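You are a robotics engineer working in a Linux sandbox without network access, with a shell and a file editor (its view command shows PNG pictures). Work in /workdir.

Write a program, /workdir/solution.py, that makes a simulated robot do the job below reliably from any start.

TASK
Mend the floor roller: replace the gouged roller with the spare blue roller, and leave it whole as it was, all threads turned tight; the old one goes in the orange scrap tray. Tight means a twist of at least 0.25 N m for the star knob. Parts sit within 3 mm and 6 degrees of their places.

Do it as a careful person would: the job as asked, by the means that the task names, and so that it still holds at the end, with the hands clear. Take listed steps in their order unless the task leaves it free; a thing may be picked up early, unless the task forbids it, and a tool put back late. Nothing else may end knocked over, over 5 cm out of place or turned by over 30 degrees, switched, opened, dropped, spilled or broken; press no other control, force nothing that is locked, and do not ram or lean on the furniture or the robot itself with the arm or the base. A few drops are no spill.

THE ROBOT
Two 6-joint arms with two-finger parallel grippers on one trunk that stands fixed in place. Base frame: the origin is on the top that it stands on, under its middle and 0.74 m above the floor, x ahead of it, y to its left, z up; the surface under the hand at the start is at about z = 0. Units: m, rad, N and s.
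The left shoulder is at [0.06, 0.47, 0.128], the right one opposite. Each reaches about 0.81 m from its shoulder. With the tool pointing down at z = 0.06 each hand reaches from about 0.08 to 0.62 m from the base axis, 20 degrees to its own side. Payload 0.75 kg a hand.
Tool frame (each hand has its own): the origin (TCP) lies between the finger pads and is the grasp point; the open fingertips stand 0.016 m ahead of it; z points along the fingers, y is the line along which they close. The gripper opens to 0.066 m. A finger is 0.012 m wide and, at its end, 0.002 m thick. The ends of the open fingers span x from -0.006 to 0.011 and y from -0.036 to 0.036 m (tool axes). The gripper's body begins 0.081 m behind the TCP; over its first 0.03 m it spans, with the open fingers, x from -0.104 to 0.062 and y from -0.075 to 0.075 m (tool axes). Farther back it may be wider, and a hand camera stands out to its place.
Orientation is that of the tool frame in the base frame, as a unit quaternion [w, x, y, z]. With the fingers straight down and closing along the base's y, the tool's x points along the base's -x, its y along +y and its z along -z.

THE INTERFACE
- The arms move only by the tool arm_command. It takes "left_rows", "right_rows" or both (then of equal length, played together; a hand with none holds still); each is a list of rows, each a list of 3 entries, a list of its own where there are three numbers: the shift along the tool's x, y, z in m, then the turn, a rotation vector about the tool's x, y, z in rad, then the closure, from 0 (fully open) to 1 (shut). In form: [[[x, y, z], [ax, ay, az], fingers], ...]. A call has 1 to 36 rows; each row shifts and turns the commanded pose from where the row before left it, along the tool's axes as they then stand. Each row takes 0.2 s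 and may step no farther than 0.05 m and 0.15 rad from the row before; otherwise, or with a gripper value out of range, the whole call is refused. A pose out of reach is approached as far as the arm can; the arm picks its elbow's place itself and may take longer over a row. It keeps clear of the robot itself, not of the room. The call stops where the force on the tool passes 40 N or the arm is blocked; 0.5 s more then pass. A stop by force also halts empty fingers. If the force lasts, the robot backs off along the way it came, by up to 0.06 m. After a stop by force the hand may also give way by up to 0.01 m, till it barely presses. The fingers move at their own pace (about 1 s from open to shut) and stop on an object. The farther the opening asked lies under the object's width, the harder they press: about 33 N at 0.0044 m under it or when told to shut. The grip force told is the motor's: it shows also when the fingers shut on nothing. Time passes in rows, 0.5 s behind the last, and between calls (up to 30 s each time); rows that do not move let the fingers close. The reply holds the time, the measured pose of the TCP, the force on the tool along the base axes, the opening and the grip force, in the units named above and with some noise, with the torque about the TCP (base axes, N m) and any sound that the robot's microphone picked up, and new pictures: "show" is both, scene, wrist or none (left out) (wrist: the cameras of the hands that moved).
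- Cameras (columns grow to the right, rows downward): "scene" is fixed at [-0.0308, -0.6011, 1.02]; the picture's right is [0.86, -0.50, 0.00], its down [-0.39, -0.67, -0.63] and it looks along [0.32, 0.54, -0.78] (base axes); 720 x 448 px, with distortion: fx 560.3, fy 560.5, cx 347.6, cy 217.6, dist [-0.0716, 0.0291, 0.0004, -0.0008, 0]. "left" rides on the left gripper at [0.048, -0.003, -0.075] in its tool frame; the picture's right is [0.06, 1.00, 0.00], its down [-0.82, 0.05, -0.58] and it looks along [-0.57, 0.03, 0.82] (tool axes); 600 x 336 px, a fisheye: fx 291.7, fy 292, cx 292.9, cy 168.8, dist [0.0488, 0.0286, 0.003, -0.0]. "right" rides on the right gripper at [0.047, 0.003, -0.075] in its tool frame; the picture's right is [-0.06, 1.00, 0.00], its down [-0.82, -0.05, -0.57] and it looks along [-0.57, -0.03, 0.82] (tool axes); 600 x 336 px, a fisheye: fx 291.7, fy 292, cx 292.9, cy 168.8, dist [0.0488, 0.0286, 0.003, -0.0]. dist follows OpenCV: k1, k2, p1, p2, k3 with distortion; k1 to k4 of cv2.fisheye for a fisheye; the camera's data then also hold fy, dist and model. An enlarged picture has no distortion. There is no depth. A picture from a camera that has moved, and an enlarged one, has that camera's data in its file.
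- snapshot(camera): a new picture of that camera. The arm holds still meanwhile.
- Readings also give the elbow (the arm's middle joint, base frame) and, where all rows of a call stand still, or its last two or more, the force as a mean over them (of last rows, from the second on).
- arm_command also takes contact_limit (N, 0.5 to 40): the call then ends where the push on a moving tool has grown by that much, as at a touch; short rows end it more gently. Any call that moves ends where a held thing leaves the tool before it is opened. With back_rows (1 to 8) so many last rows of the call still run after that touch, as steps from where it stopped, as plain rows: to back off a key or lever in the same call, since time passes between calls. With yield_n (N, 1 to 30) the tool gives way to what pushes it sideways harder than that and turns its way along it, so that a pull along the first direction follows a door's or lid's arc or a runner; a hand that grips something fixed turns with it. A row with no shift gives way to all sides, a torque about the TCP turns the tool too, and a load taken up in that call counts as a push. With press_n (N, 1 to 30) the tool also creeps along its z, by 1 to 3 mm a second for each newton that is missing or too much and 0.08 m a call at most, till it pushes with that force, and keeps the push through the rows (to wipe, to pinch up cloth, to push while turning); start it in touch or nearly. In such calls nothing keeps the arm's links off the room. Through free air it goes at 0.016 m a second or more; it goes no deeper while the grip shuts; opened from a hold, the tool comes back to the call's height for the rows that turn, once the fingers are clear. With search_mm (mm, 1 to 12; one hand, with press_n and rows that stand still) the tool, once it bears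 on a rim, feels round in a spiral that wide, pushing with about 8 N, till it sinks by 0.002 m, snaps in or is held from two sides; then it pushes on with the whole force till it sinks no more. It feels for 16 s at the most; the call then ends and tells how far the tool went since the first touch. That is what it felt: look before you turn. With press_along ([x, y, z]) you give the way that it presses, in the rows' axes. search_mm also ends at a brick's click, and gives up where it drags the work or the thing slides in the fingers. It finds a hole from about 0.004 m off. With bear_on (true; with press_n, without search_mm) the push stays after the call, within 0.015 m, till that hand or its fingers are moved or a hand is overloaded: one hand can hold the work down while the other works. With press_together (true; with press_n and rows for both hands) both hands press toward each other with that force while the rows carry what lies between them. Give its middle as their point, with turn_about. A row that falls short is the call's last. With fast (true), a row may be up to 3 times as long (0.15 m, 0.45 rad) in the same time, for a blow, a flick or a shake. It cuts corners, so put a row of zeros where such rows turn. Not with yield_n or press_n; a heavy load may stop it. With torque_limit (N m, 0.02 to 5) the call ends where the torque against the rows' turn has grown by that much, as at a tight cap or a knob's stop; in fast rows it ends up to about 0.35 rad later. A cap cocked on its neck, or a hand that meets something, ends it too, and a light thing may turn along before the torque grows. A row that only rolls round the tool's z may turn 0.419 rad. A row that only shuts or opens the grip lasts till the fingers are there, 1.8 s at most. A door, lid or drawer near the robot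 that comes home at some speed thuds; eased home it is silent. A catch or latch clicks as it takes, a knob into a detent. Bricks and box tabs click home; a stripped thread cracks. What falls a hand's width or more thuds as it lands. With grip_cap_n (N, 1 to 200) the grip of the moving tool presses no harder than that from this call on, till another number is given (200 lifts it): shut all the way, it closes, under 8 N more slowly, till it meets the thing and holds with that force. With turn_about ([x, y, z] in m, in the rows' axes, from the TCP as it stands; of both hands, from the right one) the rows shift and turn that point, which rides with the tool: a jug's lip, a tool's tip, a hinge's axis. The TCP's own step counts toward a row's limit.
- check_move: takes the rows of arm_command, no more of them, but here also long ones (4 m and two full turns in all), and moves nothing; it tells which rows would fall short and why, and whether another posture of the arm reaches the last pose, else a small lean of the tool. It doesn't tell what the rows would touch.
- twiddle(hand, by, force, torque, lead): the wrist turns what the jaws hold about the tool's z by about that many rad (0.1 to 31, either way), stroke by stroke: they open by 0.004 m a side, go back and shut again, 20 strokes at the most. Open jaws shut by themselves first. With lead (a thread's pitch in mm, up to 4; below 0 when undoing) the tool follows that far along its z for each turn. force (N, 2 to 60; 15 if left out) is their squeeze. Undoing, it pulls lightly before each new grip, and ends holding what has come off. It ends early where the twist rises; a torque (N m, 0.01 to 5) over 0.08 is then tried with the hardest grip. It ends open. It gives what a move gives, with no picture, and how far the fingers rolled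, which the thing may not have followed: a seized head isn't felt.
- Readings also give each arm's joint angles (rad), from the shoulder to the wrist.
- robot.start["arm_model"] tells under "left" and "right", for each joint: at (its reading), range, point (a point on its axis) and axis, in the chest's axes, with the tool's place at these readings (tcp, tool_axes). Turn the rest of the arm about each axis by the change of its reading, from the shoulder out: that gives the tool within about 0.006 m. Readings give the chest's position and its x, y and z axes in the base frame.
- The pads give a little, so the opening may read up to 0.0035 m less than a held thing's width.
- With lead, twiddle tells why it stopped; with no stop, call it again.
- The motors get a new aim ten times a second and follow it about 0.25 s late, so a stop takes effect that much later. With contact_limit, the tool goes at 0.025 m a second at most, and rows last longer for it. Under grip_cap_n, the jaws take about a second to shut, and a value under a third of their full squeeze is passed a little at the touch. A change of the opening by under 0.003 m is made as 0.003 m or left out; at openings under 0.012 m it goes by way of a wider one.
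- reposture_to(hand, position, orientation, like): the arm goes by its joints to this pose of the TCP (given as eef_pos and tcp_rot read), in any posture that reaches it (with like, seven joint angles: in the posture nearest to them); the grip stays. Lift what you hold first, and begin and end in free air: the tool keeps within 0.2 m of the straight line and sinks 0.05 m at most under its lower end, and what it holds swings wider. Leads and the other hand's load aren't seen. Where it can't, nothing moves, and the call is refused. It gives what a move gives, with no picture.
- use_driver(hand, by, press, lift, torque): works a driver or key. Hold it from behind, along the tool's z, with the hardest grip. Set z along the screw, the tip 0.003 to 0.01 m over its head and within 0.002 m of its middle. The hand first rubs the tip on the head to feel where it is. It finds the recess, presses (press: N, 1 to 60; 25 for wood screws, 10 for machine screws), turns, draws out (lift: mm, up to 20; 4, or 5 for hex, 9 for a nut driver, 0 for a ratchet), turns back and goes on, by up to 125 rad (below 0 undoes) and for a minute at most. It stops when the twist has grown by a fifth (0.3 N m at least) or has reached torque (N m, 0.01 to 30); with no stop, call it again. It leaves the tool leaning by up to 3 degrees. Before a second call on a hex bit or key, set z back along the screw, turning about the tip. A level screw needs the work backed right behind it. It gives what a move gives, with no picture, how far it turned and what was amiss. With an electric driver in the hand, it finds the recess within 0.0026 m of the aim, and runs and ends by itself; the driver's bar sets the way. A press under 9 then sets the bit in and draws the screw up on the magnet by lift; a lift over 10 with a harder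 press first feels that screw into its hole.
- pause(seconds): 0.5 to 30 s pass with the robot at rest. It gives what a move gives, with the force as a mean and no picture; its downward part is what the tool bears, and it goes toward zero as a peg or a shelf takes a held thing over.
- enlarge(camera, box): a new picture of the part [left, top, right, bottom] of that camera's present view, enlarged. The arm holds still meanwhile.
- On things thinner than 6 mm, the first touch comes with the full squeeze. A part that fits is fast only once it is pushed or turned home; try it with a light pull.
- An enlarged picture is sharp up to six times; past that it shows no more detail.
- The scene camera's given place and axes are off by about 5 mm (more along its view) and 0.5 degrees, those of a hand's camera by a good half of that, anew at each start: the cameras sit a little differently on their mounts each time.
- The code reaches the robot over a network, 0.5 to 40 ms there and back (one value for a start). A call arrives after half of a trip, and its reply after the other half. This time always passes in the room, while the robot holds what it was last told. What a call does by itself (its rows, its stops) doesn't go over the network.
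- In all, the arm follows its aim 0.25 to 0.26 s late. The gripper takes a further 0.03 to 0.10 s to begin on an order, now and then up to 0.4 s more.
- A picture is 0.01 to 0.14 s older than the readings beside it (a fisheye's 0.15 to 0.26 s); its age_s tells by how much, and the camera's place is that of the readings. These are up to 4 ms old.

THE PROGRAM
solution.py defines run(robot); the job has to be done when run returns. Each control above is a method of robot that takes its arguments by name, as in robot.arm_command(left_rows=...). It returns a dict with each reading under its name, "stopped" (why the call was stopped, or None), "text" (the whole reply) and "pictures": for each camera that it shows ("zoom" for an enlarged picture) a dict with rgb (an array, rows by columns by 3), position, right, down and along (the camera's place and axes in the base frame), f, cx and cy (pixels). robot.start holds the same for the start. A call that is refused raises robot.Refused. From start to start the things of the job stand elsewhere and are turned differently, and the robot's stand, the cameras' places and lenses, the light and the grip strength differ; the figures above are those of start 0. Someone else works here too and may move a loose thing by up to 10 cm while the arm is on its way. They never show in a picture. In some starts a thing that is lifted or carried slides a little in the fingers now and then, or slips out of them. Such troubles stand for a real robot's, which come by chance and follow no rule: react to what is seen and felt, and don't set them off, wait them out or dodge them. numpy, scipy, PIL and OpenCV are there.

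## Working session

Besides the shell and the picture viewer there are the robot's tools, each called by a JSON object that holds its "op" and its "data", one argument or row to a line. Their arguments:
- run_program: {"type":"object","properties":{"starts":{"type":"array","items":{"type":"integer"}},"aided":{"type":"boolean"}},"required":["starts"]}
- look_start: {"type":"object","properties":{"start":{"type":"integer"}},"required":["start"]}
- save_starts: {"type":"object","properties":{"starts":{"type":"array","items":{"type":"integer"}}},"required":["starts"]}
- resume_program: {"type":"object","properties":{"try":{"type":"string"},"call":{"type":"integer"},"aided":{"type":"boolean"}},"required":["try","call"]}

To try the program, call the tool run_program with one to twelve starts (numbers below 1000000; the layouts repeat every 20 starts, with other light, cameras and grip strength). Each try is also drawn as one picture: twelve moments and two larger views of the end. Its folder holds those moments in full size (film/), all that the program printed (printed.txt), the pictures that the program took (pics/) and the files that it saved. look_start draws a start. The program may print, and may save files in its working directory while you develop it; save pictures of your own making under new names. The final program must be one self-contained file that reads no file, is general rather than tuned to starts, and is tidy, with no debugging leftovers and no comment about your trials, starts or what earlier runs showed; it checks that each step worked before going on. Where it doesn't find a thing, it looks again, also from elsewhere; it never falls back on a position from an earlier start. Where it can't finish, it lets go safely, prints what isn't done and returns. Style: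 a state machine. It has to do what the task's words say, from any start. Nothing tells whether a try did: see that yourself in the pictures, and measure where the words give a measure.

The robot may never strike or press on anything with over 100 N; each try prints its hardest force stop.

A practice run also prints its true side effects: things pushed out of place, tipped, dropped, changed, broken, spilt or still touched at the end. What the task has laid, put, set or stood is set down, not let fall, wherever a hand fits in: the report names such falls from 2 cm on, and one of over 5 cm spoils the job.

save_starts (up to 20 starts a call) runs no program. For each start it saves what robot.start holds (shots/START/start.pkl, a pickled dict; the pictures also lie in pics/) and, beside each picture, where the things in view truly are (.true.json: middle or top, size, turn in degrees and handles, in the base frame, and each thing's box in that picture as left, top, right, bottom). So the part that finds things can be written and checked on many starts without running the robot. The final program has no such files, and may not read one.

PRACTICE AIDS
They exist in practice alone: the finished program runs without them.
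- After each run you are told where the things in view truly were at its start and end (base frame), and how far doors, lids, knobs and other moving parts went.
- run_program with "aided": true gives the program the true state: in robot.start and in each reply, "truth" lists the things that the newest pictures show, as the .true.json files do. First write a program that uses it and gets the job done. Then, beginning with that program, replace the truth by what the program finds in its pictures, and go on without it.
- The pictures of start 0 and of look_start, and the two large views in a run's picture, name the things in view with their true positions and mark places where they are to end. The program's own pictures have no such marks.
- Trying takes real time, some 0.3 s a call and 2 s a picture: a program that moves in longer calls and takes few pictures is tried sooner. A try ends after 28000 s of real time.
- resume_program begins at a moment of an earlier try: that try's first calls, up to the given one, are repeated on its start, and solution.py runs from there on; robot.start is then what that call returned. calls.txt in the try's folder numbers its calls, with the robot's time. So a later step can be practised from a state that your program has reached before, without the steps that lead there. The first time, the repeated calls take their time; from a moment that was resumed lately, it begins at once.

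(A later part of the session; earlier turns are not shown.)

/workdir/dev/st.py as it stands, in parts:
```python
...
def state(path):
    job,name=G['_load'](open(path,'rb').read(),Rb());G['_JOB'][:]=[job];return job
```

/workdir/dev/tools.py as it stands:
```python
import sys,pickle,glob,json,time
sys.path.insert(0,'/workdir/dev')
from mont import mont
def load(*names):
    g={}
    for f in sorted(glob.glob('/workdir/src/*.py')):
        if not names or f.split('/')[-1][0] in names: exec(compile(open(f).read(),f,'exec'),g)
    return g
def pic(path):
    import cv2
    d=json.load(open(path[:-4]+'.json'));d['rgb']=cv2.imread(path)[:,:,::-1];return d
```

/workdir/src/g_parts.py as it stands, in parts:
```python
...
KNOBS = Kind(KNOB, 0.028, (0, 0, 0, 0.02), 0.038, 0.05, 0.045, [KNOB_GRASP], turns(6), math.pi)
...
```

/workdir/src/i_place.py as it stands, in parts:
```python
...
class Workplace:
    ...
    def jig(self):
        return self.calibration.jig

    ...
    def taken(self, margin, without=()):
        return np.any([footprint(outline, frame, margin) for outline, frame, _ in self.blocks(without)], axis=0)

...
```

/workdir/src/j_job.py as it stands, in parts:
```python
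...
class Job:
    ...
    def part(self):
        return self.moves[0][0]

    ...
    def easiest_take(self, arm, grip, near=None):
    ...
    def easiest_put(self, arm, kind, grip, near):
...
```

{"op": "run_program", "data": {
  "starts": [1,3,4,6,8,10,11,13,15,19],
  "aided": true
}}

```text
start 1: the program ran to its end; ended at 382 s after 198 calls; force stops 4, the hardest at 58 N; side effects: jr frame is still touched; picture: runs/020_start1/film.png
truly, at the start (base frame, m): blue roller middle [0.25, 0.1, 0.049], turned -90.0 degrees; nylon spacer middle [0.25, 0.1, 0.082], turned -90.0 degrees; spare blue roller middle [0.285, -0.016, 0.029], turned -58.0 degrees; nylon spacer middle [0.25, 0.1, 0.148], turned -90.0 degrees; blue roller middle [0.25, 0.1, 0.181], turned -90.0 degrees; side plate bar middle [0.271, 0.1, 0.215], turned -90.0 degrees; star knob middle [0.25, 0.1, 0.233], turned -90.0 degrees; gouged roller middle [0.25, 0.1, 0.115], turned -90.0 degrees; scrap top [0.241, -0.163, 0.004], turned -126.0 degrees; hand roller frame middle [0.4, 0.1, 0.121], turned -90.0 degrees; roller leaflet middle [0.482, 0.433, 0.133], turned -90.0 degrees; orange scrap tray middle [0.241, -0.163, 0.015], turned -126.0 degrees
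truly, at the end (base frame, m): blue roller middle [0.25, 0.1, 0.049], turned -90.0 degrees; nylon spacer middle [0.25, 0.1, 0.082], turned -90.0 degrees; spare blue roller middle [0.285, -0.016, 0.029], turned -58.0 degrees; nylon spacer middle [0.322, 0.183, 0.018], turned 71.0 degrees; blue roller middle [0.125, 0.099, 0.029], turned -122.0 degrees; side plate bar middle [0.088, 0.19, 0.004], turned 121.0 degrees; star knob middle [0.24, 0.256, 0.014], turned -97.0 degrees; gouged roller middle [0.25, 0.1, 0.115], turned -90.0 degrees; scrap top [0.241, -0.163, 0.004], turned -126.0 degrees; hand roller frame middle [0.4, 0.1, 0.121], turned -90.0 degrees; roller leaflet middle [0.493, 0.456, 0.133], turned -85.0 degrees
Setback in bring: the left arm was stopped: injected drop at row 9 of 22
Setback in bring: the left arm was stopped: injected drop at row 18 of 24
Setback in bring: the left arm was stopped: injected drop at row 6 of 27
Setback in grasp: the left arm was stopped: stopped in row 5 (left hand): the force on the tool passed its limit at 58 N (the readings are from after the stop); the commanded pose is now the measured one
Setback in grasp: the left arm was stopped: stopped in row 5 (left hand): the force on the tool passed its limit at 57 N (the readings are from after the stop); the commanded pose is now the measured one
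Setback in grasp: the left arm was stopped: stopped in row 5 (left hand): the force on the tool passed its limit at 44 N (the readings are from after the stop); the commanded pose is now the measured one
Setback in grasp: the left arm was stopped: stopped in row 5 (left hand): the force on the tool passed its limit at 45 N (the readings are from after the stop); the commanded pose is now the measured one
dev stop at recover
real 474 s, calls 198

start 3: the program ran to its end; ended at 720 s after 408 calls; force stops 3, the hardest at 58 N; side effects: none; picture: runs/020_start3/film.png
truly, at the start (base frame, m): blue roller middle [0.2, 0.0, 0.049], turned -90.0 degrees; nylon spacer middle [0.2, 0.0, 0.082], turned -90.0 degrees; spare blue roller middle [0.194, -0.098, 0.029], turned -94.0 degrees; nylon spacer middle [0.2, 0.0, 0.148], turned -90.0 degrees; blue roller middle [0.2, 0.0, 0.181], turned -90.0 degrees; side plate bar middle [0.221, 0.0, 0.215], turned -90.0 degrees; star knob middle [0.2, 0.0, 0.233], turned -90.0 degrees; gouged roller middle [0.2, 0.0, 0.115], turned -90.0 degrees; scrap top [0.3, -0.27, 0.004], turned -90.0 degrees; hand roller frame middle [0.35, 0.0, 0.121], turned -90.0 degrees; roller leaflet middle [0.421, 0.312, 0.133], turned -108.0 degrees; orange scrap tray middle [0.3, -0.27, 0.015], turned -90.0 degrees
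truly, at the end (base frame, m): 
Setback in bring: the left arm was stopped: injected drop at row 15 of 26
Setback in bring: the left arm was stopped: injected drop at row 13 of 26
Setback in bring: the left arm was stopped: injected drop at row 18 of 27
Setback in bring: the left arm was stopped: injected drop at row 10 of 26
Setback in grasp: the left arm was stopped: stopped in row 2 (left hand): the force on the tool passed its limit at 40 N (the readings are from after the stop); the commanded pose is now the measured one
Setback in grasp: the left arm was stopped: stopped in row 2 (left hand): the force on the tool passed its limit at 58 N (the readings are from after the stop); the commanded pose is now the measured one
Setback in grasp: the left arm was stopped: stopped in row 2 (left hand): the force on the tool passed its limit at 45 N (the readings are from after the stop); the commanded pose is now the measured one
Setback in grasp: the fingers do not get round the star knob
dev stop at recover
real 753 s, calls 408

start 4: the program ran to its end; ended at 68 s after 47 calls; force stops 0; side effects: none; picture: runs/020_start4/film.png
truly, at the start (base frame, m): blue roller middle [0.3, 0.0, 0.049], turned -90.0 degrees; nylon spacer middle [0.3, 0.0, 0.082], turned -90.0 degrees; spare blue roller middle [0.199, -0.067, 0.029], turned -21.0 degrees; nylon spacer middle [0.3, 0.0, 0.148], turned -90.0 degrees; blue roller middle [0.3, 0.0, 0.181], turned -90.0 degrees; side plate bar middle [0.321, 0.0, 0.215], turned -90.0 degrees; star knob middle [0.3, 0.0, 0.233], turned -90.0 degrees; gouged roller middle [0.3, 0.0, 0.115], turned -90.0 degrees; scrap top [0.253, -0.28, 0.004], turned 46.0 degrees; roller leaflet middle [0.528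, 0.359, 0.133], turned -106.0 degrees; hand roller frame middle [0.45, 0.0, 0.121], turned -90.0 degrees; orange scrap tray middle [0.253, -0.28, 0.015], turned 46.0 degrees
truly, at the end (base frame, m): blue roller middle [0.3, 0.0, 0.049], turned -90.0 degrees; nylon spacer middle [0.3, 0.0, 0.082], turned -90.0 degrees; spare blue roller middle [0.199, -0.067, 0.029], turned -21.0 degrees; nylon spacer middle [0.3, 0.0, 0.148], turned -90.0 degrees; blue roller middle [0.3, 0.0, 0.181], turned -90.0 degrees; side plate bar middle [0.321, 0.0, 0.215], turned -90.0 degrees; star knob middle [0.3, 0.0, 0.233], turned -90.0 degrees; gouged roller middle [0.3, 0.0, 0.115], turned -90.0 degrees; scrap top [0.253, -0.28, 0.004], turned 46.0 degrees; hand roller frame middle [0.45, 0.0, 0.121], turned -90.0 degrees; orange scrap tray middle [0.253, -0.28, 0.015], turned 46.0 degrees
Setback in plan: no arm can move the star knob
Setback in plan: no arm can move the star knob
Setback in plan: no arm can move the star knob
Setback in plan: no arm can move the star knob
Setback in plan: no arm can move the star knob
dev stop at recover
real 54 s, calls 47

start 6: the program ran to its end; ended at 1137 s after 648 calls; force stops 4, the hardest at 52 N; side effects: hand roller leaflet is still touched; picture: runs/020_start6/film.png
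truly, at the start (base frame, m): blue roller middle [0.25, 0.05, 0.049], turned -90.0 degrees; nylon spacer middle [0.25, 0.05, 0.082], turned -90.0 degrees; spare blue roller middle [0.185, -0.089, 0.029], turned -45.0 degrees; nylon spacer middle [0.25, 0.05, 0.148], turned -90.0 degrees; blue roller middle [0.25, 0.05, 0.181], turned -90.0 degrees; side plate bar middle [0.271, 0.05, 0.215], turned -90.0 degrees; star knob middle [0.25, 0.05, 0.233], turned -90.0 degrees; gouged roller middle [0.25, 0.05, 0.115], turned -90.0 degrees; scrap top [0.35, -0.22, 0.004], turned -90.0 degrees; roller leaflet middle [0.462, 0.381, 0.133], turned -95.0 degrees; hand roller frame middle [0.4, 0.05, 0.121], turned -90.0 degrees; orange scrap tray middle [0.35, -0.22, 0.015], turned -90.0 degrees
truly, at the end (base frame, m): blue roller middle [0.25, 0.05, 0.049], turned -90.0 degrees; nylon spacer middle [0.25, 0.05, 0.082], turned -90.0 degrees; spare blue roller middle [0.185, -0.089, 0.029], turned -45.0 degrees; nylon spacer middle [0.084, 0.278, 0.018], turned 143.0 degrees; blue roller middle [0.269, 0.306, 0.029], turned -59.0 degrees; side plate bar middle [0.112, 0.154, 0.004], turned -91.0 degrees; star knob middle [0.252, 0.191, 0.014], turned -93.0 degrees; gouged roller middle [0.25, 0.05, 0.115], turned -90.0 degrees; scrap top [0.35, -0.22, 0.004], turned -90.0 degrees; hand roller frame middle [0.399, 0.05, 0.121], turned -90.0 degrees; roller leaflet middle [0.457, 0.383, 0.133], turned -96.0 degrees; orange scrap tray middle [0.35, -0.22, 0.015], turned -90.0 degrees
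Setback in bring: the left arm was stopped: injected drop at row 14 of 23
Setback in bring: the left arm was stopped: injected drop at row 18 of 23
Setback in bring: the left arm was stopped: stopped in row 21 (left hand): the held thing left the tool; the commanded pose is now the measured one
Setback in bring: the left arm was stopped: injected drop at row 10 of 27
Setback in find: the left arm was stopped: stopped in row 19 (left hand): the force on the tool passed its limit at 52 N (the readings are from after the stop); the commanded pose is now the measured one
Setback in find: the left arm was stopped: stopped in row 12 (left hand): the force on the tool passed its limit at 45 N (the readings are from after the stop); the commanded pose is now the measured one
Setback in find: the left arm was stopped: stopped in row 12 (left hand): the force on the tool passed its limit at 47 N (the readings are from after the stop); the commanded pose is now the measured one
Setback in find: the left arm was stopped: stopped in row 12 (left hand): the force on the tool passed its limit at 48 N (the readings are from after the stop); the commanded pose is now the measured one
dev stop at recover
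real 1006 s, calls 648

start 8: the program ran to its end; ended at 834 s after 453 calls; force stops 7, the hardest at 59 N; side effects: none; picture: runs/020_start8/film.png
truly, at the start (base frame, m): blue roller middle [0.15, 0.0, 0.049], turned -90.0 degrees; spare blue roller middle [0.14, -0.09, 0.029], turned -157.0 degrees; blue roller middle [0.15, 0.0, 0.181], turned -90.0 degrees; side plate bar middle [0.171, 0.0, 0.215], turned -90.0 degrees; star knob middle [0.15, 0.0, 0.233], turned -90.0 degrees; gouged roller middle [0.15, 0.0, 0.115], turned -90.0 degrees; scrap top [0.25, -0.27, 0.004], turned -90.0 degrees; hand roller frame middle [0.3, 0.0, 0.121], turned -90.0 degrees; roller leaflet middle [0.454, 0.277, 0.133], turned -82.0 degrees; orange scrap tray middle [0.25, -0.27, 0.015], turned -90.0 degrees
truly, at the end (base frame, m): blue roller middle [0.15, 0.0, 0.049], turned -90.0 degrees; spare blue roller middle [0.15, 0.0, 0.115], turned 172.0 degrees; blue roller middle [0.15, -0.001, 0.181], turned -89.0 degrees; side plate bar middle [0.171, 0.0, 0.215], turned -90.0 degrees; star knob middle [0.124, 0.214, 0.014], turned 129.0 degrees; gouged roller middle [0.252, -0.276, 0.033], turned -158.0 degrees; scrap top [0.25, -0.27, 0.004], turned -90.0 degrees; hand roller frame middle [0.299, 0.0, 0.121], turned -90.0 degrees; roller leaflet middle [0.488, 0.278, 0.133], turned -89.0 degrees; orange scrap tray middle [0.25, -0.27, 0.015], turned -90.0 degrees
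Setback in bring: the left arm was stopped: injected drop at row 15 of 24
Setback in bring: the left arm was stopped: injected drop at row 14 of 29
Setback in bring: the left arm was stopped: injected drop at row 24 of 28
Setback in find: the left arm was stopped: stopped in row 12 (left hand): the force on the tool passed its limit at 59 N (the readings are from after the stop); the commanded pose is now the measured one
Setback in find: the left arm was stopped: stopped in row 13 (left hand): the force on the tool passed its limit at 56 N (the readings are from after the stop); the commanded pose is now the measured one
Setback in bring: the left arm was stopped: injected drop at row 8 of 25
Setback in find: the left arm was stopped: stopped in row 31 (left hand): the force on the tool passed its limit at 40 N (the readings are from after the stop); the commanded pose is now the measured one
Setback in grasp: the left arm was stopped: stopped in row 3 (left hand): the force on the tool passed its limit at 46 N (the readings are from after the stop); the commanded pose is now the measured one
Setback in grasp: the left arm was stopped: stopped in row 2 (left hand): the force on the tool passed its limit at 46 N (the readings are from after the stop); the commanded pose is now the measured one
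Setback in grasp: the left arm was stopped: stopped in row 2 (left hand): the force on the tool passed its limit at 47 N (the readings are from after the stop); the commanded pose is now the measured one
Setback in grasp: the fingers do not get round the star knob
Setback in grasp: the left arm was stopped: stopped in row 2 (left hand): the force on the tool passed its limit at 46 N (the readings are from after the stop); the commanded pose is now the measured one
dev stop at recover
real 837 s, calls 453

start 10: the program ran to its end; ended at 248 s after 121 calls; force stops 4, the hardest at 60 N; side effects: none; picture: runs/020_start10/film.png
truly, at the start (base frame, m): blue roller middle [0.2, 0.1, 0.049], turned -90.0 degrees; spare blue roller middle [0.205, -0.027, 0.029], turned -39.0 degrees; nylon spacer middle [0.2, 0.1, 0.148], turned -90.0 degrees; blue roller middle [0.2, 0.1, 0.181], turned -90.0 degrees; side plate bar middle [0.221, 0.1, 0.215], turned -90.0 degrees; star knob middle [0.2, 0.1, 0.233], turned -90.0 degrees; gouged roller middle [0.2, 0.1, 0.115], turned -90.0 degrees; scrap top [0.3, -0.17, 0.004], turned -90.0 degrees; hand roller frame middle [0.35, 0.1, 0.121], turned -90.0 degrees; roller leaflet middle [0.384, 0.392, 0.133], turned -107.0 degrees; orange scrap tray middle [0.3, -0.17, 0.015], turned -90.0 degrees
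truly, at the end (base frame, m): blue roller middle [0.2, 0.1, 0.049], turned -90.0 degrees; spare blue roller middle [0.205, -0.027, 0.029], turned -39.0 degrees; nylon spacer middle [0.2, 0.1, 0.148], turned -90.0 degrees; blue roller middle [0.2, 0.1, 0.181], turned -90.0 degrees; side plate bar middle [0.22, 0.1, 0.215], turned -90.0 degrees; star knob middle [-0.022, 0.36, 0.014], turned 132.0 degrees; gouged roller middle [0.2, 0.1, 0.115], turned -90.0 degrees; scrap top [0.3, -0.17, 0.004], turned -90.0 degrees; hand roller frame middle [0.349, 0.1, 0.121], turned -90.0 degrees; orange scrap tray middle [0.3, -0.17, 0.015], turned -90.0 degrees; roller leaflet middle [0.384, 0.392, 0.133], turned -107.0 degrees
Setback in survey: the floor roller does not show
Setback in bring: the left arm was stopped: injected drop at row 3 of 21
Setback in find: the left arm was stopped: stopped in row 6 (left hand): the force on the tool passed its limit at 46 N (the readings are from after the stop); the commanded pose is now the measured one
Setback in find: the left arm was stopped: stopped in row 13 (left hand): the force on the tool passed its limit at 46 N (the readings are from after the stop); the commanded pose is now the measured one
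Setback in find: the left arm was stopped: stopped in row 11 (left hand): the force on the tool passed its limit at 60 N (the readings are from after the stop); the commanded pose is now the measured one
Setback in find: the left arm was stopped: stopped in row 12 (left hand): the force on the tool passed its limit at 54 N (the readings are from after the stop); the commanded pose is now the measured one
dev stop at recover
real 341 s, calls 121

start 11: the program ran to its end; ended at 682 s after 387 calls; force stops 0; side effects: none; picture: runs/020_start11/film.png
truly, at the start (base frame, m): blue roller middle [0.25, 0.0, 0.049], turned -90.0 degrees; nylon spacer middle [0.25, 0.0, 0.082], turned -90.0 degrees; spare blue roller middle [0.329, 0.091, 0.029], turned 100.0 degrees; blue roller middle [0.25, 0.0, 0.181], turned -90.0 degrees; side plate bar middle [0.271, 0.0, 0.215], turned -90.0 degrees; star knob middle [0.25, 0.0, 0.233], turned -90.0 degrees; gouged roller middle [0.25, 0.0, 0.115], turned -90.0 degrees; scrap top [0.318, -0.135, 0.004], turned -89.0 degrees; roller leaflet middle [0.448, 0.366, 0.133], turned -72.0 degrees; hand roller frame middle [0.4, 0.0, 0.121], turned -90.0 degrees; orange scrap tray middle [0.318, -0.135, 0.015], turned -89.0 degrees
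truly, at the end (base frame, m): blue roller middle [0.25, 0.0, 0.049], turned -90.0 degrees; nylon spacer middle [0.25, 0.0, 0.082], turned -90.0 degrees; spare blue roller middle [0.25, -0.001, 0.181], turned 79.0 degrees; blue roller middle [0.25, -0.001, 0.115], turned 144.0 degrees; side plate bar middle [0.271, 0.0, 0.215], turned -90.0 degrees; star knob middle [0.11, 0.05, 0.014], turned -12.0 degrees; gouged roller middle [0.32, -0.13, 0.033], turned -92.0 degrees; scrap top [0.318, -0.135, 0.004], turned -89.0 degrees; hand roller frame middle [0.399, 0.0, 0.121], turned -90.0 degrees; orange scrap tray middle [0.318, -0.135, 0.015], turned -89.0 degrees
Setback in bring: the left arm was stopped: injected drop at row 9 of 25
Setback in lift: the side plate has not come up
Setback in recover: the left arm was stopped: stopped in row 1 (left hand): the held thing left the tool; the commanded pose is now the measured one
Setback in bring: the left arm was stopped: injected drop at row 10 of 26
Setback in bring: the left arm was stopped: injected drop at row 6 of 24
Setback in bring: the left arm was stopped: injected drop at row 10 of 23
Setback in bring: the left arm was stopped: stopped in row 12 (left hand): the held thing left the tool; the commanded pose is now the measured one
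Setback in grasp: the fingers do not get round the star knob
Setback in grasp: the fingers do not get round the star knob
Setback in grasp: the fingers do not get round the star knob
Setback in grasp: the fingers do not get round the star knob
Setback in grasp: the fingers do not get round the star knob
dev stop at recover
real 711 s, calls 387

start 13: the program ran to its end; ended at 237 s after 109 calls; force stops 3, the hardest at 50 N; side effects: none; picture: runs/020_start13/film.png
truly, at the start (base frame, m): blue roller middle [0.25, 0.05, 0.049], turned -90.0 degrees; nylon spacer middle [0.25, 0.05, 0.082], turned -90.0 degrees; spare blue roller middle [0.277, -0.048, 0.029], turned -110.0 degrees; nylon spacer middle [0.25, 0.05, 0.148], turned -90.0 degrees; blue roller middle [0.25, 0.05, 0.181], turned -90.0 degrees; side plate bar middle [0.271, 0.05, 0.215], turned -90.0 degrees; star knob middle [0.25, 0.05, 0.233], turned -90.0 degrees; gouged roller middle [0.25, 0.05, 0.115], turned -90.0 degrees; scrap top [0.294, -0.187, 0.004], turned -1.0 degrees; roller leaflet middle [0.478, 0.388, 0.133], turned -82.0 degrees; orange scrap tray middle [0.294, -0.187, 0.015], turned -1.0 degrees
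truly, at the end (base frame, m): blue roller middle [0.25, 0.05, 0.049], turned -90.0 degrees; nylon spacer middle [0.25, 0.05, 0.082], turned -90.0 degrees; spare blue roller middle [0.277, -0.048, 0.029], turned -110.0 degrees; nylon spacer middle [0.25, 0.05, 0.148], turned -90.0 degrees; blue roller middle [0.25, 0.05, 0.181], turned -90.0 degrees; side plate bar middle [0.27, 0.051, 0.215], turned -90.0 degrees; star knob middle [0.034, 0.056, 0.016], turned -167.0 degrees; gouged roller middle [0.25, 0.05, 0.115], turned -90.0 degrees; scrap top [0.294, -0.187, 0.004], turned -1.0 degrees; hand roller frame middle [0.399, 0.05, 0.121], turned -90.0 degrees; orange scrap tray middle [0.294, -0.187, 0.015], turned -1.0 degrees
Setback in bring: the left arm was stopped: injected drop at row 6 of 22
Setback in grasp: the left arm was stopped: stopped in row 5 (left hand): the force on the tool passed its limit at 50 N (the readings are from after the stop) (hand on the robot's body); the commanded pose is now the measured one
Setback in grasp: the left arm was stopped: stopped in row 5 (left hand): the force on the tool passed its limit at 50 N (the readings are from after the stop) (hand on the robot's body); the commanded pose is now the measured one
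Setback in grasp: the left arm was stopped: stopped in row 5 (left hand): the force on the tool passed its limit at 40 N (the readings are from after the stop) (hand on the robot's body); the commanded pose is now the measured one
Setback in grasp: the left arm was stopped: out of reach
dev stop at recover
real 335 s, calls 109

start 15: the program ran to its end; ended at 370 s after 196 calls; force stops 0; side effects: jr scrap is still touched; jr gouged was dropped, not set down; picture: runs/020_start15/film.png
truly, at the start (base frame, m): blue roller middle [0.3, 0.05, 0.049], turned -90.0 degrees; nylon spacer middle [0.3, 0.05, 0.082], turned -90.0 degrees; spare blue roller middle [0.336, 0.148, 0.029], turned -44.0 degrees; nylon spacer middle [0.3, 0.05, 0.148], turned -90.0 degrees; blue roller middle [0.3, 0.05, 0.181], turned -90.0 degrees; side plate bar middle [0.321, 0.05, 0.215], turned -90.0 degrees; star knob middle [0.3, 0.05, 0.233], turned -90.0 degrees; gouged roller middle [0.3, 0.05, 0.115], turned -90.0 degrees; scrap top [0.217, -0.165, 0.004], turned 165.0 degrees; hand roller frame middle [0.45, 0.05, 0.121], turned -90.0 degrees; orange scrap tray middle [0.217, -0.165, 0.015], turned 165.0 degrees
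truly, at the end (base frame, m): blue roller middle [0.3, 0.051, 0.049], turned -90.0 degrees; nylon spacer middle [0.3, 0.05, 0.082], turned -91.0 degrees; spare blue roller middle [0.335, 0.147, 0.029], turned -44.0 degrees; nylon spacer middle [0.056, 0.128, 0.004], turned -129.0 degrees; blue roller middle [0.317, 0.221, 0.029], turned -34.0 degrees; side plate bar middle [0.205, 0.228, 0.004], turned -59.0 degrees; star knob middle [0.164, 0.096, 0.014], turned -88.0 degrees; gouged roller middle [0.325, -0.098, 0.024], turned 18.0 degrees; scrap top [0.217, -0.162, 0.011], turned 164.0 degrees; orange scrap tray middle [0.217, -0.161, 0.022], turned 164.0 degrees; hand roller frame middle [0.449, 0.05, 0.121], turned -90.0 degrees; roller leaflet middle [0.544, 0.405, 0.133], turned -104.0 degrees
Setback in bring: the left arm was stopped: injected drop at row 16 of 23
Setback in bring: the left arm was stopped: injected drop at row 6 of 23
Setback in bring: the left arm was stopped: injected drop at row 9 of 24
Setback in grasp: the fingers do not get round the gouged roller
Setback in grasp: the fingers do not get round the gouged roller
Setback in grasp: the fingers do not get round the gouged roller
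Setback in grasp: the fingers do not get round the gouged roller
dev stop at recover
real 456 s, calls 196

start 19: the program ran to its end; ended at 726 s after 374 calls; force stops 0; side effects: jr gouged was dropped, not set down; picture: runs/020_start19/film.png
truly, at the start (base frame, m): blue roller middle [0.25, 0.1, 0.049], turned -90.0 degrees; nylon spacer middle [0.25, 0.1, 0.082], turned -90.0 degrees; spare blue roller middle [0.291, -0.032, 0.029], turned 175.0 degrees; blue roller middle [0.25, 0.1, 0.181], turned -90.0 degrees; side plate bar middle [0.271, 0.1, 0.215], turned -90.0 degrees; star knob middle [0.25, 0.1, 0.233], turned -90.0 degrees; gouged roller middle [0.25, 0.1, 0.115], turned -90.0 degrees; scrap top [0.35, -0.17, 0.004], turned -90.0 degrees; hand roller frame middle [0.4, 0.1, 0.121], turned -90.0 degrees; roller leaflet middle [0.487, 0.385, 0.133], turned -99.0 degrees; orange scrap tray middle [0.35, -0.17, 0.015], turned -90.0 degrees
truly, at the end (base frame, m): blue roller middle [0.25, 0.1, 0.049], turned -90.0 degrees; spare blue roller middle [0.291, -0.032, 0.029], turned 175.0 degrees; nylon spacer middle [0.122, 0.082, 0.004], turned -132.0 degrees; blue roller middle [0.307, 0.341, 0.029], turned -72.0 degrees; side plate bar middle [0.092, 0.179, 0.004], turned -60.0 degrees; star knob middle [0.26, 0.241, 0.014], turned -81.0 degrees; gouged roller middle [0.251, 0.1, 0.115], turned -69.0 degrees; scrap top [0.35, -0.17, 0.004], turned -90.0 degrees; hand roller frame middle [0.4, 0.1, 0.121], turned -90.0 degrees; orange scrap tray middle [0.35, -0.17, 0.015], turned -90.0 degrees; roller leaflet middle [0.487, 0.385, 0.133], turned -99.0 degrees
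Setback in bring: the right arm was stopped: injected drop at row 1 of 26
Setback in search: the gouged roller does not show
Setback in search: the gouged roller does not show
Setback in search: the gouged roller does not show
Setback in search: the gouged roller does not show
dev stop at recover
real 689 s, calls 374
```

```bash
cd /workdir && ls runs/020_start4 | head -40 && grep -v "^\[.*fit\|chi2\|sync" runs/020_start4/log.txt | cut -c1-260 | tail -25; cat dev/st.py dev/lg.sh
```

```text
calls.txt
film
film.png
fit001.jpg
fit002.jpg
fit003.jpg
fit004.jpg
fit005.jpg
fit006.jpg
fit007.jpg
fit008.jpg
fit009.jpg
fit010.jpg
fit011.jpg
fit012.jpg
fit013.jpg
fit014.jpg
fit015.jpg
fit016.jpg
fit017.jpg
fit018.jpg
fit019.jpg
fit020.jpg
fit021.jpg
fit022.jpg
fit023.jpg
fit024.jpg
fit025.jpg
fit026.jpg
fit027.jpg
fit028.jpg
fit029.jpg
fric.txt
log.txt
pics
printed.txt
s031_plan.pkl
s031_recover.pkl
s032_search_axle.pkl
s035_plan.pkl
[35]    seated star knob [  0.    0.  218.9] tilt [ 0.2 -0.1] yaw -0
[35] == plan star knob -> table left t 53 cpu 5
[35]    !! Setback('no arm can move the star knob')
[35] == recover star knob -> table left t 53 cpu 5
[36]   recover l 5 t 56 [254.  21. 369.] miss [-0.1  0.4 -0.8] [ 0.1 -0.1 -0.1] lead [  2.   0. -26.  -0.   7.  -3.] F [ -2.  14. -10.] Mz -0.04 t6 0.03 w 50.0 g 0
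[36] == search_axle star knob -> table left t 56 cpu 5
[38]   travel l 3 t 58 [254.  20. 331.] miss [-0.3  0.   1.3] [ 0.1 -0.  -0.2] lead [ -2. -31.   4.  -2.  -9.   9.] F [  2. -17.   7.] Mz 0.14 t6 -0.01 w 50.0 g 0
[39]    seated star knob [  0.1   0.1 218.8] tilt [ 0.2 -0.1] yaw 0
[39] == plan star knob -> table left t 58 cpu 6
[39]    !! Setback('no arm can move the star knob')
[39] == recover star knob -> table left t 58 cpu 6
[40]   recover l 5 t 61 [254.  20. 370.] miss [-0.1  0.3 -1.1] [-0.1 -0.  -0.2] lead [ -2.   3. -30.  -3.  11.  -4.] F [ -2.  13. -10.] Mz -0.05 t6 0.01 w 50.0 g 0
[40] == search_axle star knob -> table left t 61 cpu 6
[42]   travel l 3 t 63 [254.  21. 330.] miss [ 0.   0.7 -0.2] [ 0.2 -0.2 -0.1] lead [ -0. -29.  -3.  -3.  -6.   5.] F [  4. -16.   8.] Mz 0.1 t6 -0.00 w 50.0 g 0
[43]    seated star knob [  0.    0.1 218.9] tilt [ 0.1 -0.1] yaw 0
[43] == plan star knob -> table left t 63 cpu 7
[43]    !! Setback('no arm can move the star knob')
[43] == recover star knob -> table left t 63 cpu 7
[44]   recover l 5 t 66 [254.  21. 369.] miss [ 0.1  0.5 -0.4] [-0.1  0.  -0. ] lead [  0.   0. -24.  -2.   6.  -5.] F [ -1.  14. -10.] Mz -0.07 t6 -0.01 w 50.0 g 0
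[44] == search_axle star knob -> table left t 66 cpu 7
[46]   travel l 3 t 68 [254.  20. 329.] miss [-0.2 -0.2 -0.9] [ 0.  -0.1 -0.1] lead [ -0. -28.  -7.  -4.  -0.   3.] F [  1. -16.   8.] Mz 0.13 t6 0.04 w 50.0 g 0
[47]    seated star knob [  0.1   0.  218.8] tilt [ 0.2 -0.1] yaw 0
[47] == plan star knob -> table left t 68 cpu 8
[47]    !! Setback('no arm can move the star knob')
[47] == recover star knob -> table left t 68 cpu 8
# load a dumped job offline: job=state('runs/X/sNNN_name.pkl')
import sys,os,pickle;sys.path.insert(0,'/workdir/dev')
from tools import *
G=load();G['__name__']='sol'
_cwd=os.getcwd();os.makedirs('/tmp/w',exist_ok=True);os.chdir('/tmp/w');exec(open('/workdir/dev/debug.py').read(),G);os.chdir(_cwd)
G['locate']=G['_locate']
globals().update({k:v for k,v in G.items() if not k.startswith('__')})
class Rb:
    start={'t':0};Refused=KeyError
def state(path):
    job,name=G['_load'](open(path,'rb').read(),Rb());G['_JOB'][:]=[job];return job
#!/bin/bash
# lg.sh run from to [grep -v pattern]
awk -F'[][]' -v a=$2 -v b=$3 '$2>=a && $2<=b' /workdir/runs/$1/log.txt | grep -v "reply snapshot" | grep -Ev "${4:-@@@}" | sed 's/\. / /g; s/\.\]/]/g; s/  */ /g; s/\[ /[/g; s/ \]/]/g' | cut -c1-${W:-170}
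```

```bash
cd /workdir && cat src/h_room.py src/f_table.py
```

```text
# ---------------------------------------------------------------- keeping clear

def hand_balls(width):
    """Balls (x, y, z, radius) in the tool's axes that fill out the hand."""
    finger = [(0.004, 0.003, 0.008, 0.008), (0.001, 0.008, -0.012, 0.015), (0, 0.016, -0.04, 0.024), (0, 0.02, -0.065, 0.03)]
    balls = [(x, side * (width / 2 + y), z, radius) for x, y, z, radius in finger for side in (1, -1)]
    balls += [(0, y, -0.1, 0.03) for y in (-0.055, 0, 0.055)]
    return np.array(balls + [(0.048, 0, -0.082, 0.022), (-0.085, 0, -0.1, 0.028), (0, 0, -0.135, 0.045)])


def load_balls(kind, hold):
    """The same for a part held at `hold` in the tool's axes."""
    low, high, half, radius = kind.outline
    size = max(half, radius)
    points = [(x, 0, z) for x in (low + half, high - half) for z in (min(size, kind.height) / 2, kind.height / 2)]
    return np.column_stack([carry(hold, points), np.full(len(points), size * 1.1)])


def arm_balls(arm, q, balls):
    """The hand's balls and those of the forearm in the base frame."""
    tool, points, _ = arm.chain.frames(q + arm.offsets)
    forearm = [np.append(points[3] + (points[2] - points[3]) * s, 0.042) for s in (0, 0.2, 0.4)]
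    return np.vstack([np.column_stack([carry(tool, balls[:, :3]), balls[:, 3]]), forearm])


class Obstacles:
    """Distances to what stands on the table, from a map of heights."""

    LEVELS = np.arange(0.01, 0.4, 0.01)

    def __init__(self, heights):
        self.away = CELL * np.stack([cv2.distanceTransform((heights < z - 0.005).astype(np.uint8), cv2.DIST_L2, 5)
                                     for z in self.LEVELS], axis=-1)

    def gaps(self, balls):
        above = np.maximum(balls[..., 2:3] - self.LEVELS, 0)
        return np.hypot(self.away[cell_of(balls)], above).min(axis=-1) - balls[..., 3]


def strain(arm, poses, balls, obstacles):
    """How awkward it is for an arm to work through these tool poses; infinite where it cannot."""
    worst = 0.0
    for tool in poses:
        q = arm.posture(tool)
        room = -1 if q is None else arm.chain.room(q)
        if room < 0.05:
            return math.inf
        crowding = np.linalg.norm(np.maximum(0.035 - obstacles.gaps(arm_balls(arm, q, balls)), 0), 6) / 0.017
        worst = max(worst, (max(0.35 - room, 0) / 0.2) ** 2 + crowding ** 3 + 0.1 * q[3] ** 2)
    return worst


def sweep(a, b, bow=np.zeros((2, 6))):
    """Postures from a to b, with all joints turning evenly but for a bow, given as the sizes of two sine waves."""
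    count = max(1, math.ceil(np.max((np.abs(b - a) + [2, 4] @ np.abs(bow)) / [0.07, 0.07, 0.08, 0.12, 0.12, 0.12])))
    share = np.linspace(0, 1, count + 1)[:, None]
    return list(a + (b - a) * share + np.sin(share * [math.pi, 2 * math.pi]) @ bow)


def climb(arm, tool, height, pace=0.025):
    """Postures from a pose straight up to a height, as far as they are in reach."""
    out = []
    for step in [tool] + line(tool, shifted(tool, UP * max(height - tool[2, 3], 0)), pace):
        q = arm.posture(step)
        if q is None or arm.chain.room(q) < (0.08 if out else 0.02):
            break
        if not out or np.abs(q - out[-1]).max() > 1e-4:
            out.append(q)
    return out


def route(arm, target, balls, obstacles):
    """Postures that lead straight up, over or round whatever is in the way, and straight down to the target."""
    def gaps_along(postures):
        clouds = np.array([arm_balls(arm, q, balls) for q in postures])
        return np.minimum(obstacles.gaps(clouds), clouds[..., 2] - clouds[..., 3])

    def crowding(postures):
        if min(map(arm.chain.room, postures[1:-1]), default=1) < min(0.08, *map(arm.chain.room, postures[::len(postures) - 1])):
            return math.inf
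        return np.linalg.norm(np.maximum(0.025 - gaps_along(postures).min(axis=0), 0))

    best = math.inf, None, None
    for height in np.arange(0.0, 0.43, 0.03):
        up, down = climb(arm, arm.tool, height) or [arm.q], climb(arm, target, height)
        if not down:
            raise Setback('a pose is out of the %s arm\'s reach' % arm.name)
        cost = crowding(sweep(up[-1], down[-1]))
        if cost < best[0] - 0.002 or best[1] is None:
            best = cost, up, down
        if cost <= 0.002:
            break
    (cost, up, down), bow, chance = best, np.zeros((2, 6)), np.random.default_rng(0)
    least = crowding([up[-1], down[-1]])
    for size in np.geomspace(0.4, 0.05, 300):
        if cost < least + 0.008:
            break
        trial = bow + chance.normal(size=(2, 6)) * (chance.random((2, 6)) < 0.4) * size * [[1], [0.4]]
        trial_cost = crowding(sweep(up[-1], down[-1], trial)) + 0.003 * np.linalg.norm(trial)
        if trial_cost < cost:
            cost, bow = trial_cost, trial
    across = sweep(up[-1], down[-1], bow)
    gaps = gaps_along(across)
    if np.any(gaps < np.minimum(gaps[[0, -1]].min(axis=0), 0) - 0.005):
        raise Setback('the %s arm has no clear way' % arm.name)
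    return up[1:] + across[len(up) == 1:] + down[::-1] * (len(down) > 1)


# ---------------------------------------------------------------- the table from above

CELL = 0.005
GRID = np.stack(np.meshgrid(np.arange(-0.1, 0.7, CELL), np.arange(-0.7, 0.7, CELL), indexing='ij'), axis=-1)
MIDDLE = (np.abs(GRID[..., 0] - 0.2) < 0.25) & (np.abs(GRID[..., 1]) < 0.35)


def cell_of(points):
    index = np.round((np.asarray(points)[..., :2] - GRID[0, 0]) / CELL).astype(int)
    return tuple(np.moveaxis(np.clip(index, 0, np.array(GRID.shape[:2]) - 1), -1, 0))


def footprint(outline, frame, margin=0.0, cells=GRID):
    """The cells under an outline: a rounded rectangle, given as least x, greatest x, half width and radius."""
    x, y = np.moveaxis((cells - frame[:2, 3]) @ spin(UP * yaw_of(frame))[:2, :2], -1, 0)
    low, high, half, radius = outline
    return np.hypot(x - np.clip(x, low, high), y - np.clip(y, -half, half)) <= radius + margin + 1e-6


def stamp(outline, yaw=0.0, margin=0.0):
    return footprint(outline, placed(0, 0, 0, yaw), margin, np.moveaxis(np.mgrid[-22:23, -22:23], 0, -1) * CELL)


def mean_under(layer, kernel):
    return cv2.filter2D(layer.astype(np.float32), -1, (kernel / kernel.sum()).astype(np.float32),
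                        borderType=cv2.BORDER_CONSTANT)


def peaks(score, floor, apart):
    """Places of the highest scores above a floor, the best first."""
    score = score.copy()
    while score.max() > floor:
        place = GRID[np.unravel_index(score.argmax(), score.shape)]
        yield place
        score[np.linalg.norm(GRID - place, axis=-1) < apart] = floor


class Overview:
    """A picture whose pixels are sorted by material. `covers` lists (shape, frame in the camera's axes, margin)
    for what rides with the camera; `camera` is a function that gives the camera's pose."""

    def __init__(self, view, camera, covers=()):
        self.view, self.camera = view, camera
        pixels = np.stack(np.meshgrid(*(np.arange(0, n, 4) for n in view.size)), axis=-1)
        far = view.rays(pixels).reshape(-1, 3) * 0.3
        clear = np.ones(len(far), bool)
        for shape, frame, margin in covers:
            back = inverse(frame)
            for solid in shape:
                clear &= ~solid.hides(back[:3, 3], carry(back, far), margin)
        self.clear = cv2.resize(clear.reshape(pixels.shape[:2]).astype(np.uint8), tuple(view.size.tolist()))
        where, seen = self.pixels(0.0)
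        table = np.median(view.log[where][seen & MIDDLE], axis=0) if (seen & MIDDLE).any() else 0.0
        red, green, blue = np.moveaxis(view.log - table, -1, 0)
        self.masks = {'bare': (np.abs(red - blue) < 0.2) & (np.abs(red - green) < 0.1) & (green > -0.6) & (green < 0.3),
                      'blue': (blue - red > 0.75) & (blue - green > 0.35),
                      'orange': (red - blue > 0.4) & (red - green > 0.15)}
        self.masks['other'] = ~(self.masks['bare'] | self.masks['blue'] | self.masks['orange'])

    def pixels(self, height):
        """The pixels of the grid's cells at a height, and which of them are in sight."""
        points = np.concatenate([GRID, np.full(GRID.shape[:2] + (1,), height)], axis=-1)
        local = carry(inverse(self.camera()), points)
        u, v = np.moveaxis(np.round(self.view.project(local)).astype(int), -1, 0)
        where = np.clip(v, 0, self.view.size[1] - 1), np.clip(u, 0, self.view.size[0] - 1)
        return where, (where[0] == v) & (where[1] == u) & (local[..., 2] > 0.02) & (self.clear[where] > 0)

    def shows(self, material, height):
        """The cells of the grid that, at this height, lie in line with the material."""
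        where, seen = self.pixels(height)
        return self.masks[material][where] & seen


def bare_table(views, height=0.0):
    return np.any([view.shows('bare', height) for view in views], axis=0)


def stack_likeness(view):
    """From -1 to 1, how much each cell looks like the foot of the column of rollers."""
    return np.min([mean_under(sum(view.shows('blue', z) * 1.0 - view.shows('bare', z) for z in heights) / 3,
                              stamp((0, 0, 0, 0.02))) for heights in ((0.025, 0.05, 0.075), (0.16, 0.185, 0.21))], axis=0)


def find_stacks(views):
    """Likely places of the column of rollers, by views whose aim may be off by some centimetres."""
    scores = [stack_likeness(view) for view in views]
    slack = stamp((0, 0, 0, 0.03)).astype(np.uint8)
    return list(peaks(sum(cv2.dilate(score, slack) + 0.2 * score for score in scores), 0.3, 0.07))[:3]


def find_tray(views):
    """The tray's frame, or None."""
    orange = np.clip(sum(view.shows('orange', 0.02) * 1.0 - view.shows('bare', 0.02) for view in views), -1, 1)
    best = 0.35, None
    for yaw in np.arange(0, 180, 7.5) * DEG:
        score = mean_under(orange, stamp(TRAY, yaw))
        if score.max() > best[0]:
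            best = score.max(), placed(*GRID[score > score.max() - 0.02].mean(axis=0), 0, yaw)
    return best[1]


def find_loose(views, kind, free):
    """Likely places, on the `free` cells, of the middle of a loose part; the likeliest first."""
    material, size = 'blue' if kind.shape is ROLLER else 'other', min(kind.radius, 0.025)
    inner, around = stamp((0, 0, 0, size)), stamp((0, 0, 0, 0.06)) & ~stamp((0, 0, 0, 0.045))
    score = 0
    for view in views:
        shown = view.shows(material, kind.height * 0.6)
        score += np.maximum(mean_under(shown, inner) - 1.5 * mean_under(shown, around), 0)
        score -= 0.3 * mean_under(view.shows('bare', kind.height * 0.6), inner)
    return list(itertools.islice(peaks(score * free, 0.3, 0.05), 4))


def relief(views):
    """How high each cell may be built up: to the first height at which some view sees the bare table past it."""
    heights, closed = np.zeros(GRID.shape[:2]), np.ones(GRID.shape[:2], bool)
    for z in np.arange(0, 0.26, 0.03):
        closed &= ~bare_table(views, z)
        heights[closed] = z + 0.03
    return cv2.morphologyEx(heights, cv2.MORPH_OPEN, np.ones((3, 3), np.uint8))
```

```bash
cd /workdir && grep "jig \[" runs/020_start4/log.txt | cut -c1-300; cat > /tmp/a.py <<'E'
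from st import *
job=state('/workdir/runs/020_start4/s031_plan.pkl');site=job.site
print(site.jig[:3,3],site.tray[:3,3],site.spare.frame[:3,3],site.bare.mean(),site.foreign.mean())
im=np.dstack([site.bare*255,site.foreign/0.27*255,site.taken(0)*255]).astype(np.uint8)[::-1,::-1]
cv2.imwrite('/workdir/pics/z.png',cv2.resize(im,None,fx=3,fy=3,interpolation=0))
for arm in site.arms:
    g=job.part.kind.grasps[0]
    t,f,n=job.easiest_take(arm,g);print(arm.name,t)
    print(job.easiest_put(arm,KNOBS,g,n)[0])
E
cd dev && python3 /tmp/a.py 2>&1 | tail; PYTHONPATH=. python3 /tmp/a.py 2>&1 | tail
```

```text
[31]    jig [ 0.3019  0.0012  0.0005 -0.0043] tray [ 0.2558 -0.2808] spare [ 0.205 -0.07 ] err [array([-1.6, -0.2,  0.3,  1.8,  0.9, -0.3]), array([ 0.5, -0.2,  0.4,  0.8, -1.7,  0.6])]
Traceback (most recent call last):
  File "/tmp/a.py", line 1, in <module>
    from st import *
ModuleNotFoundError: No module named 'st'
Traceback (most recent call last):
  File "/tmp/a.py", line 1, in <module>
    from st import *
  File "/workdir/dev/st.py", line 3, in <module>
    from tools import *
  File "/workdir/dev/tools.py", line 3, in <module>
    from mont import mont
  File "/workdir/dev/mont.py", line 1, in <module>
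    import cv2,numpy as np,sys,glob
ModuleNotFoundError: No module named 'cv2'
```

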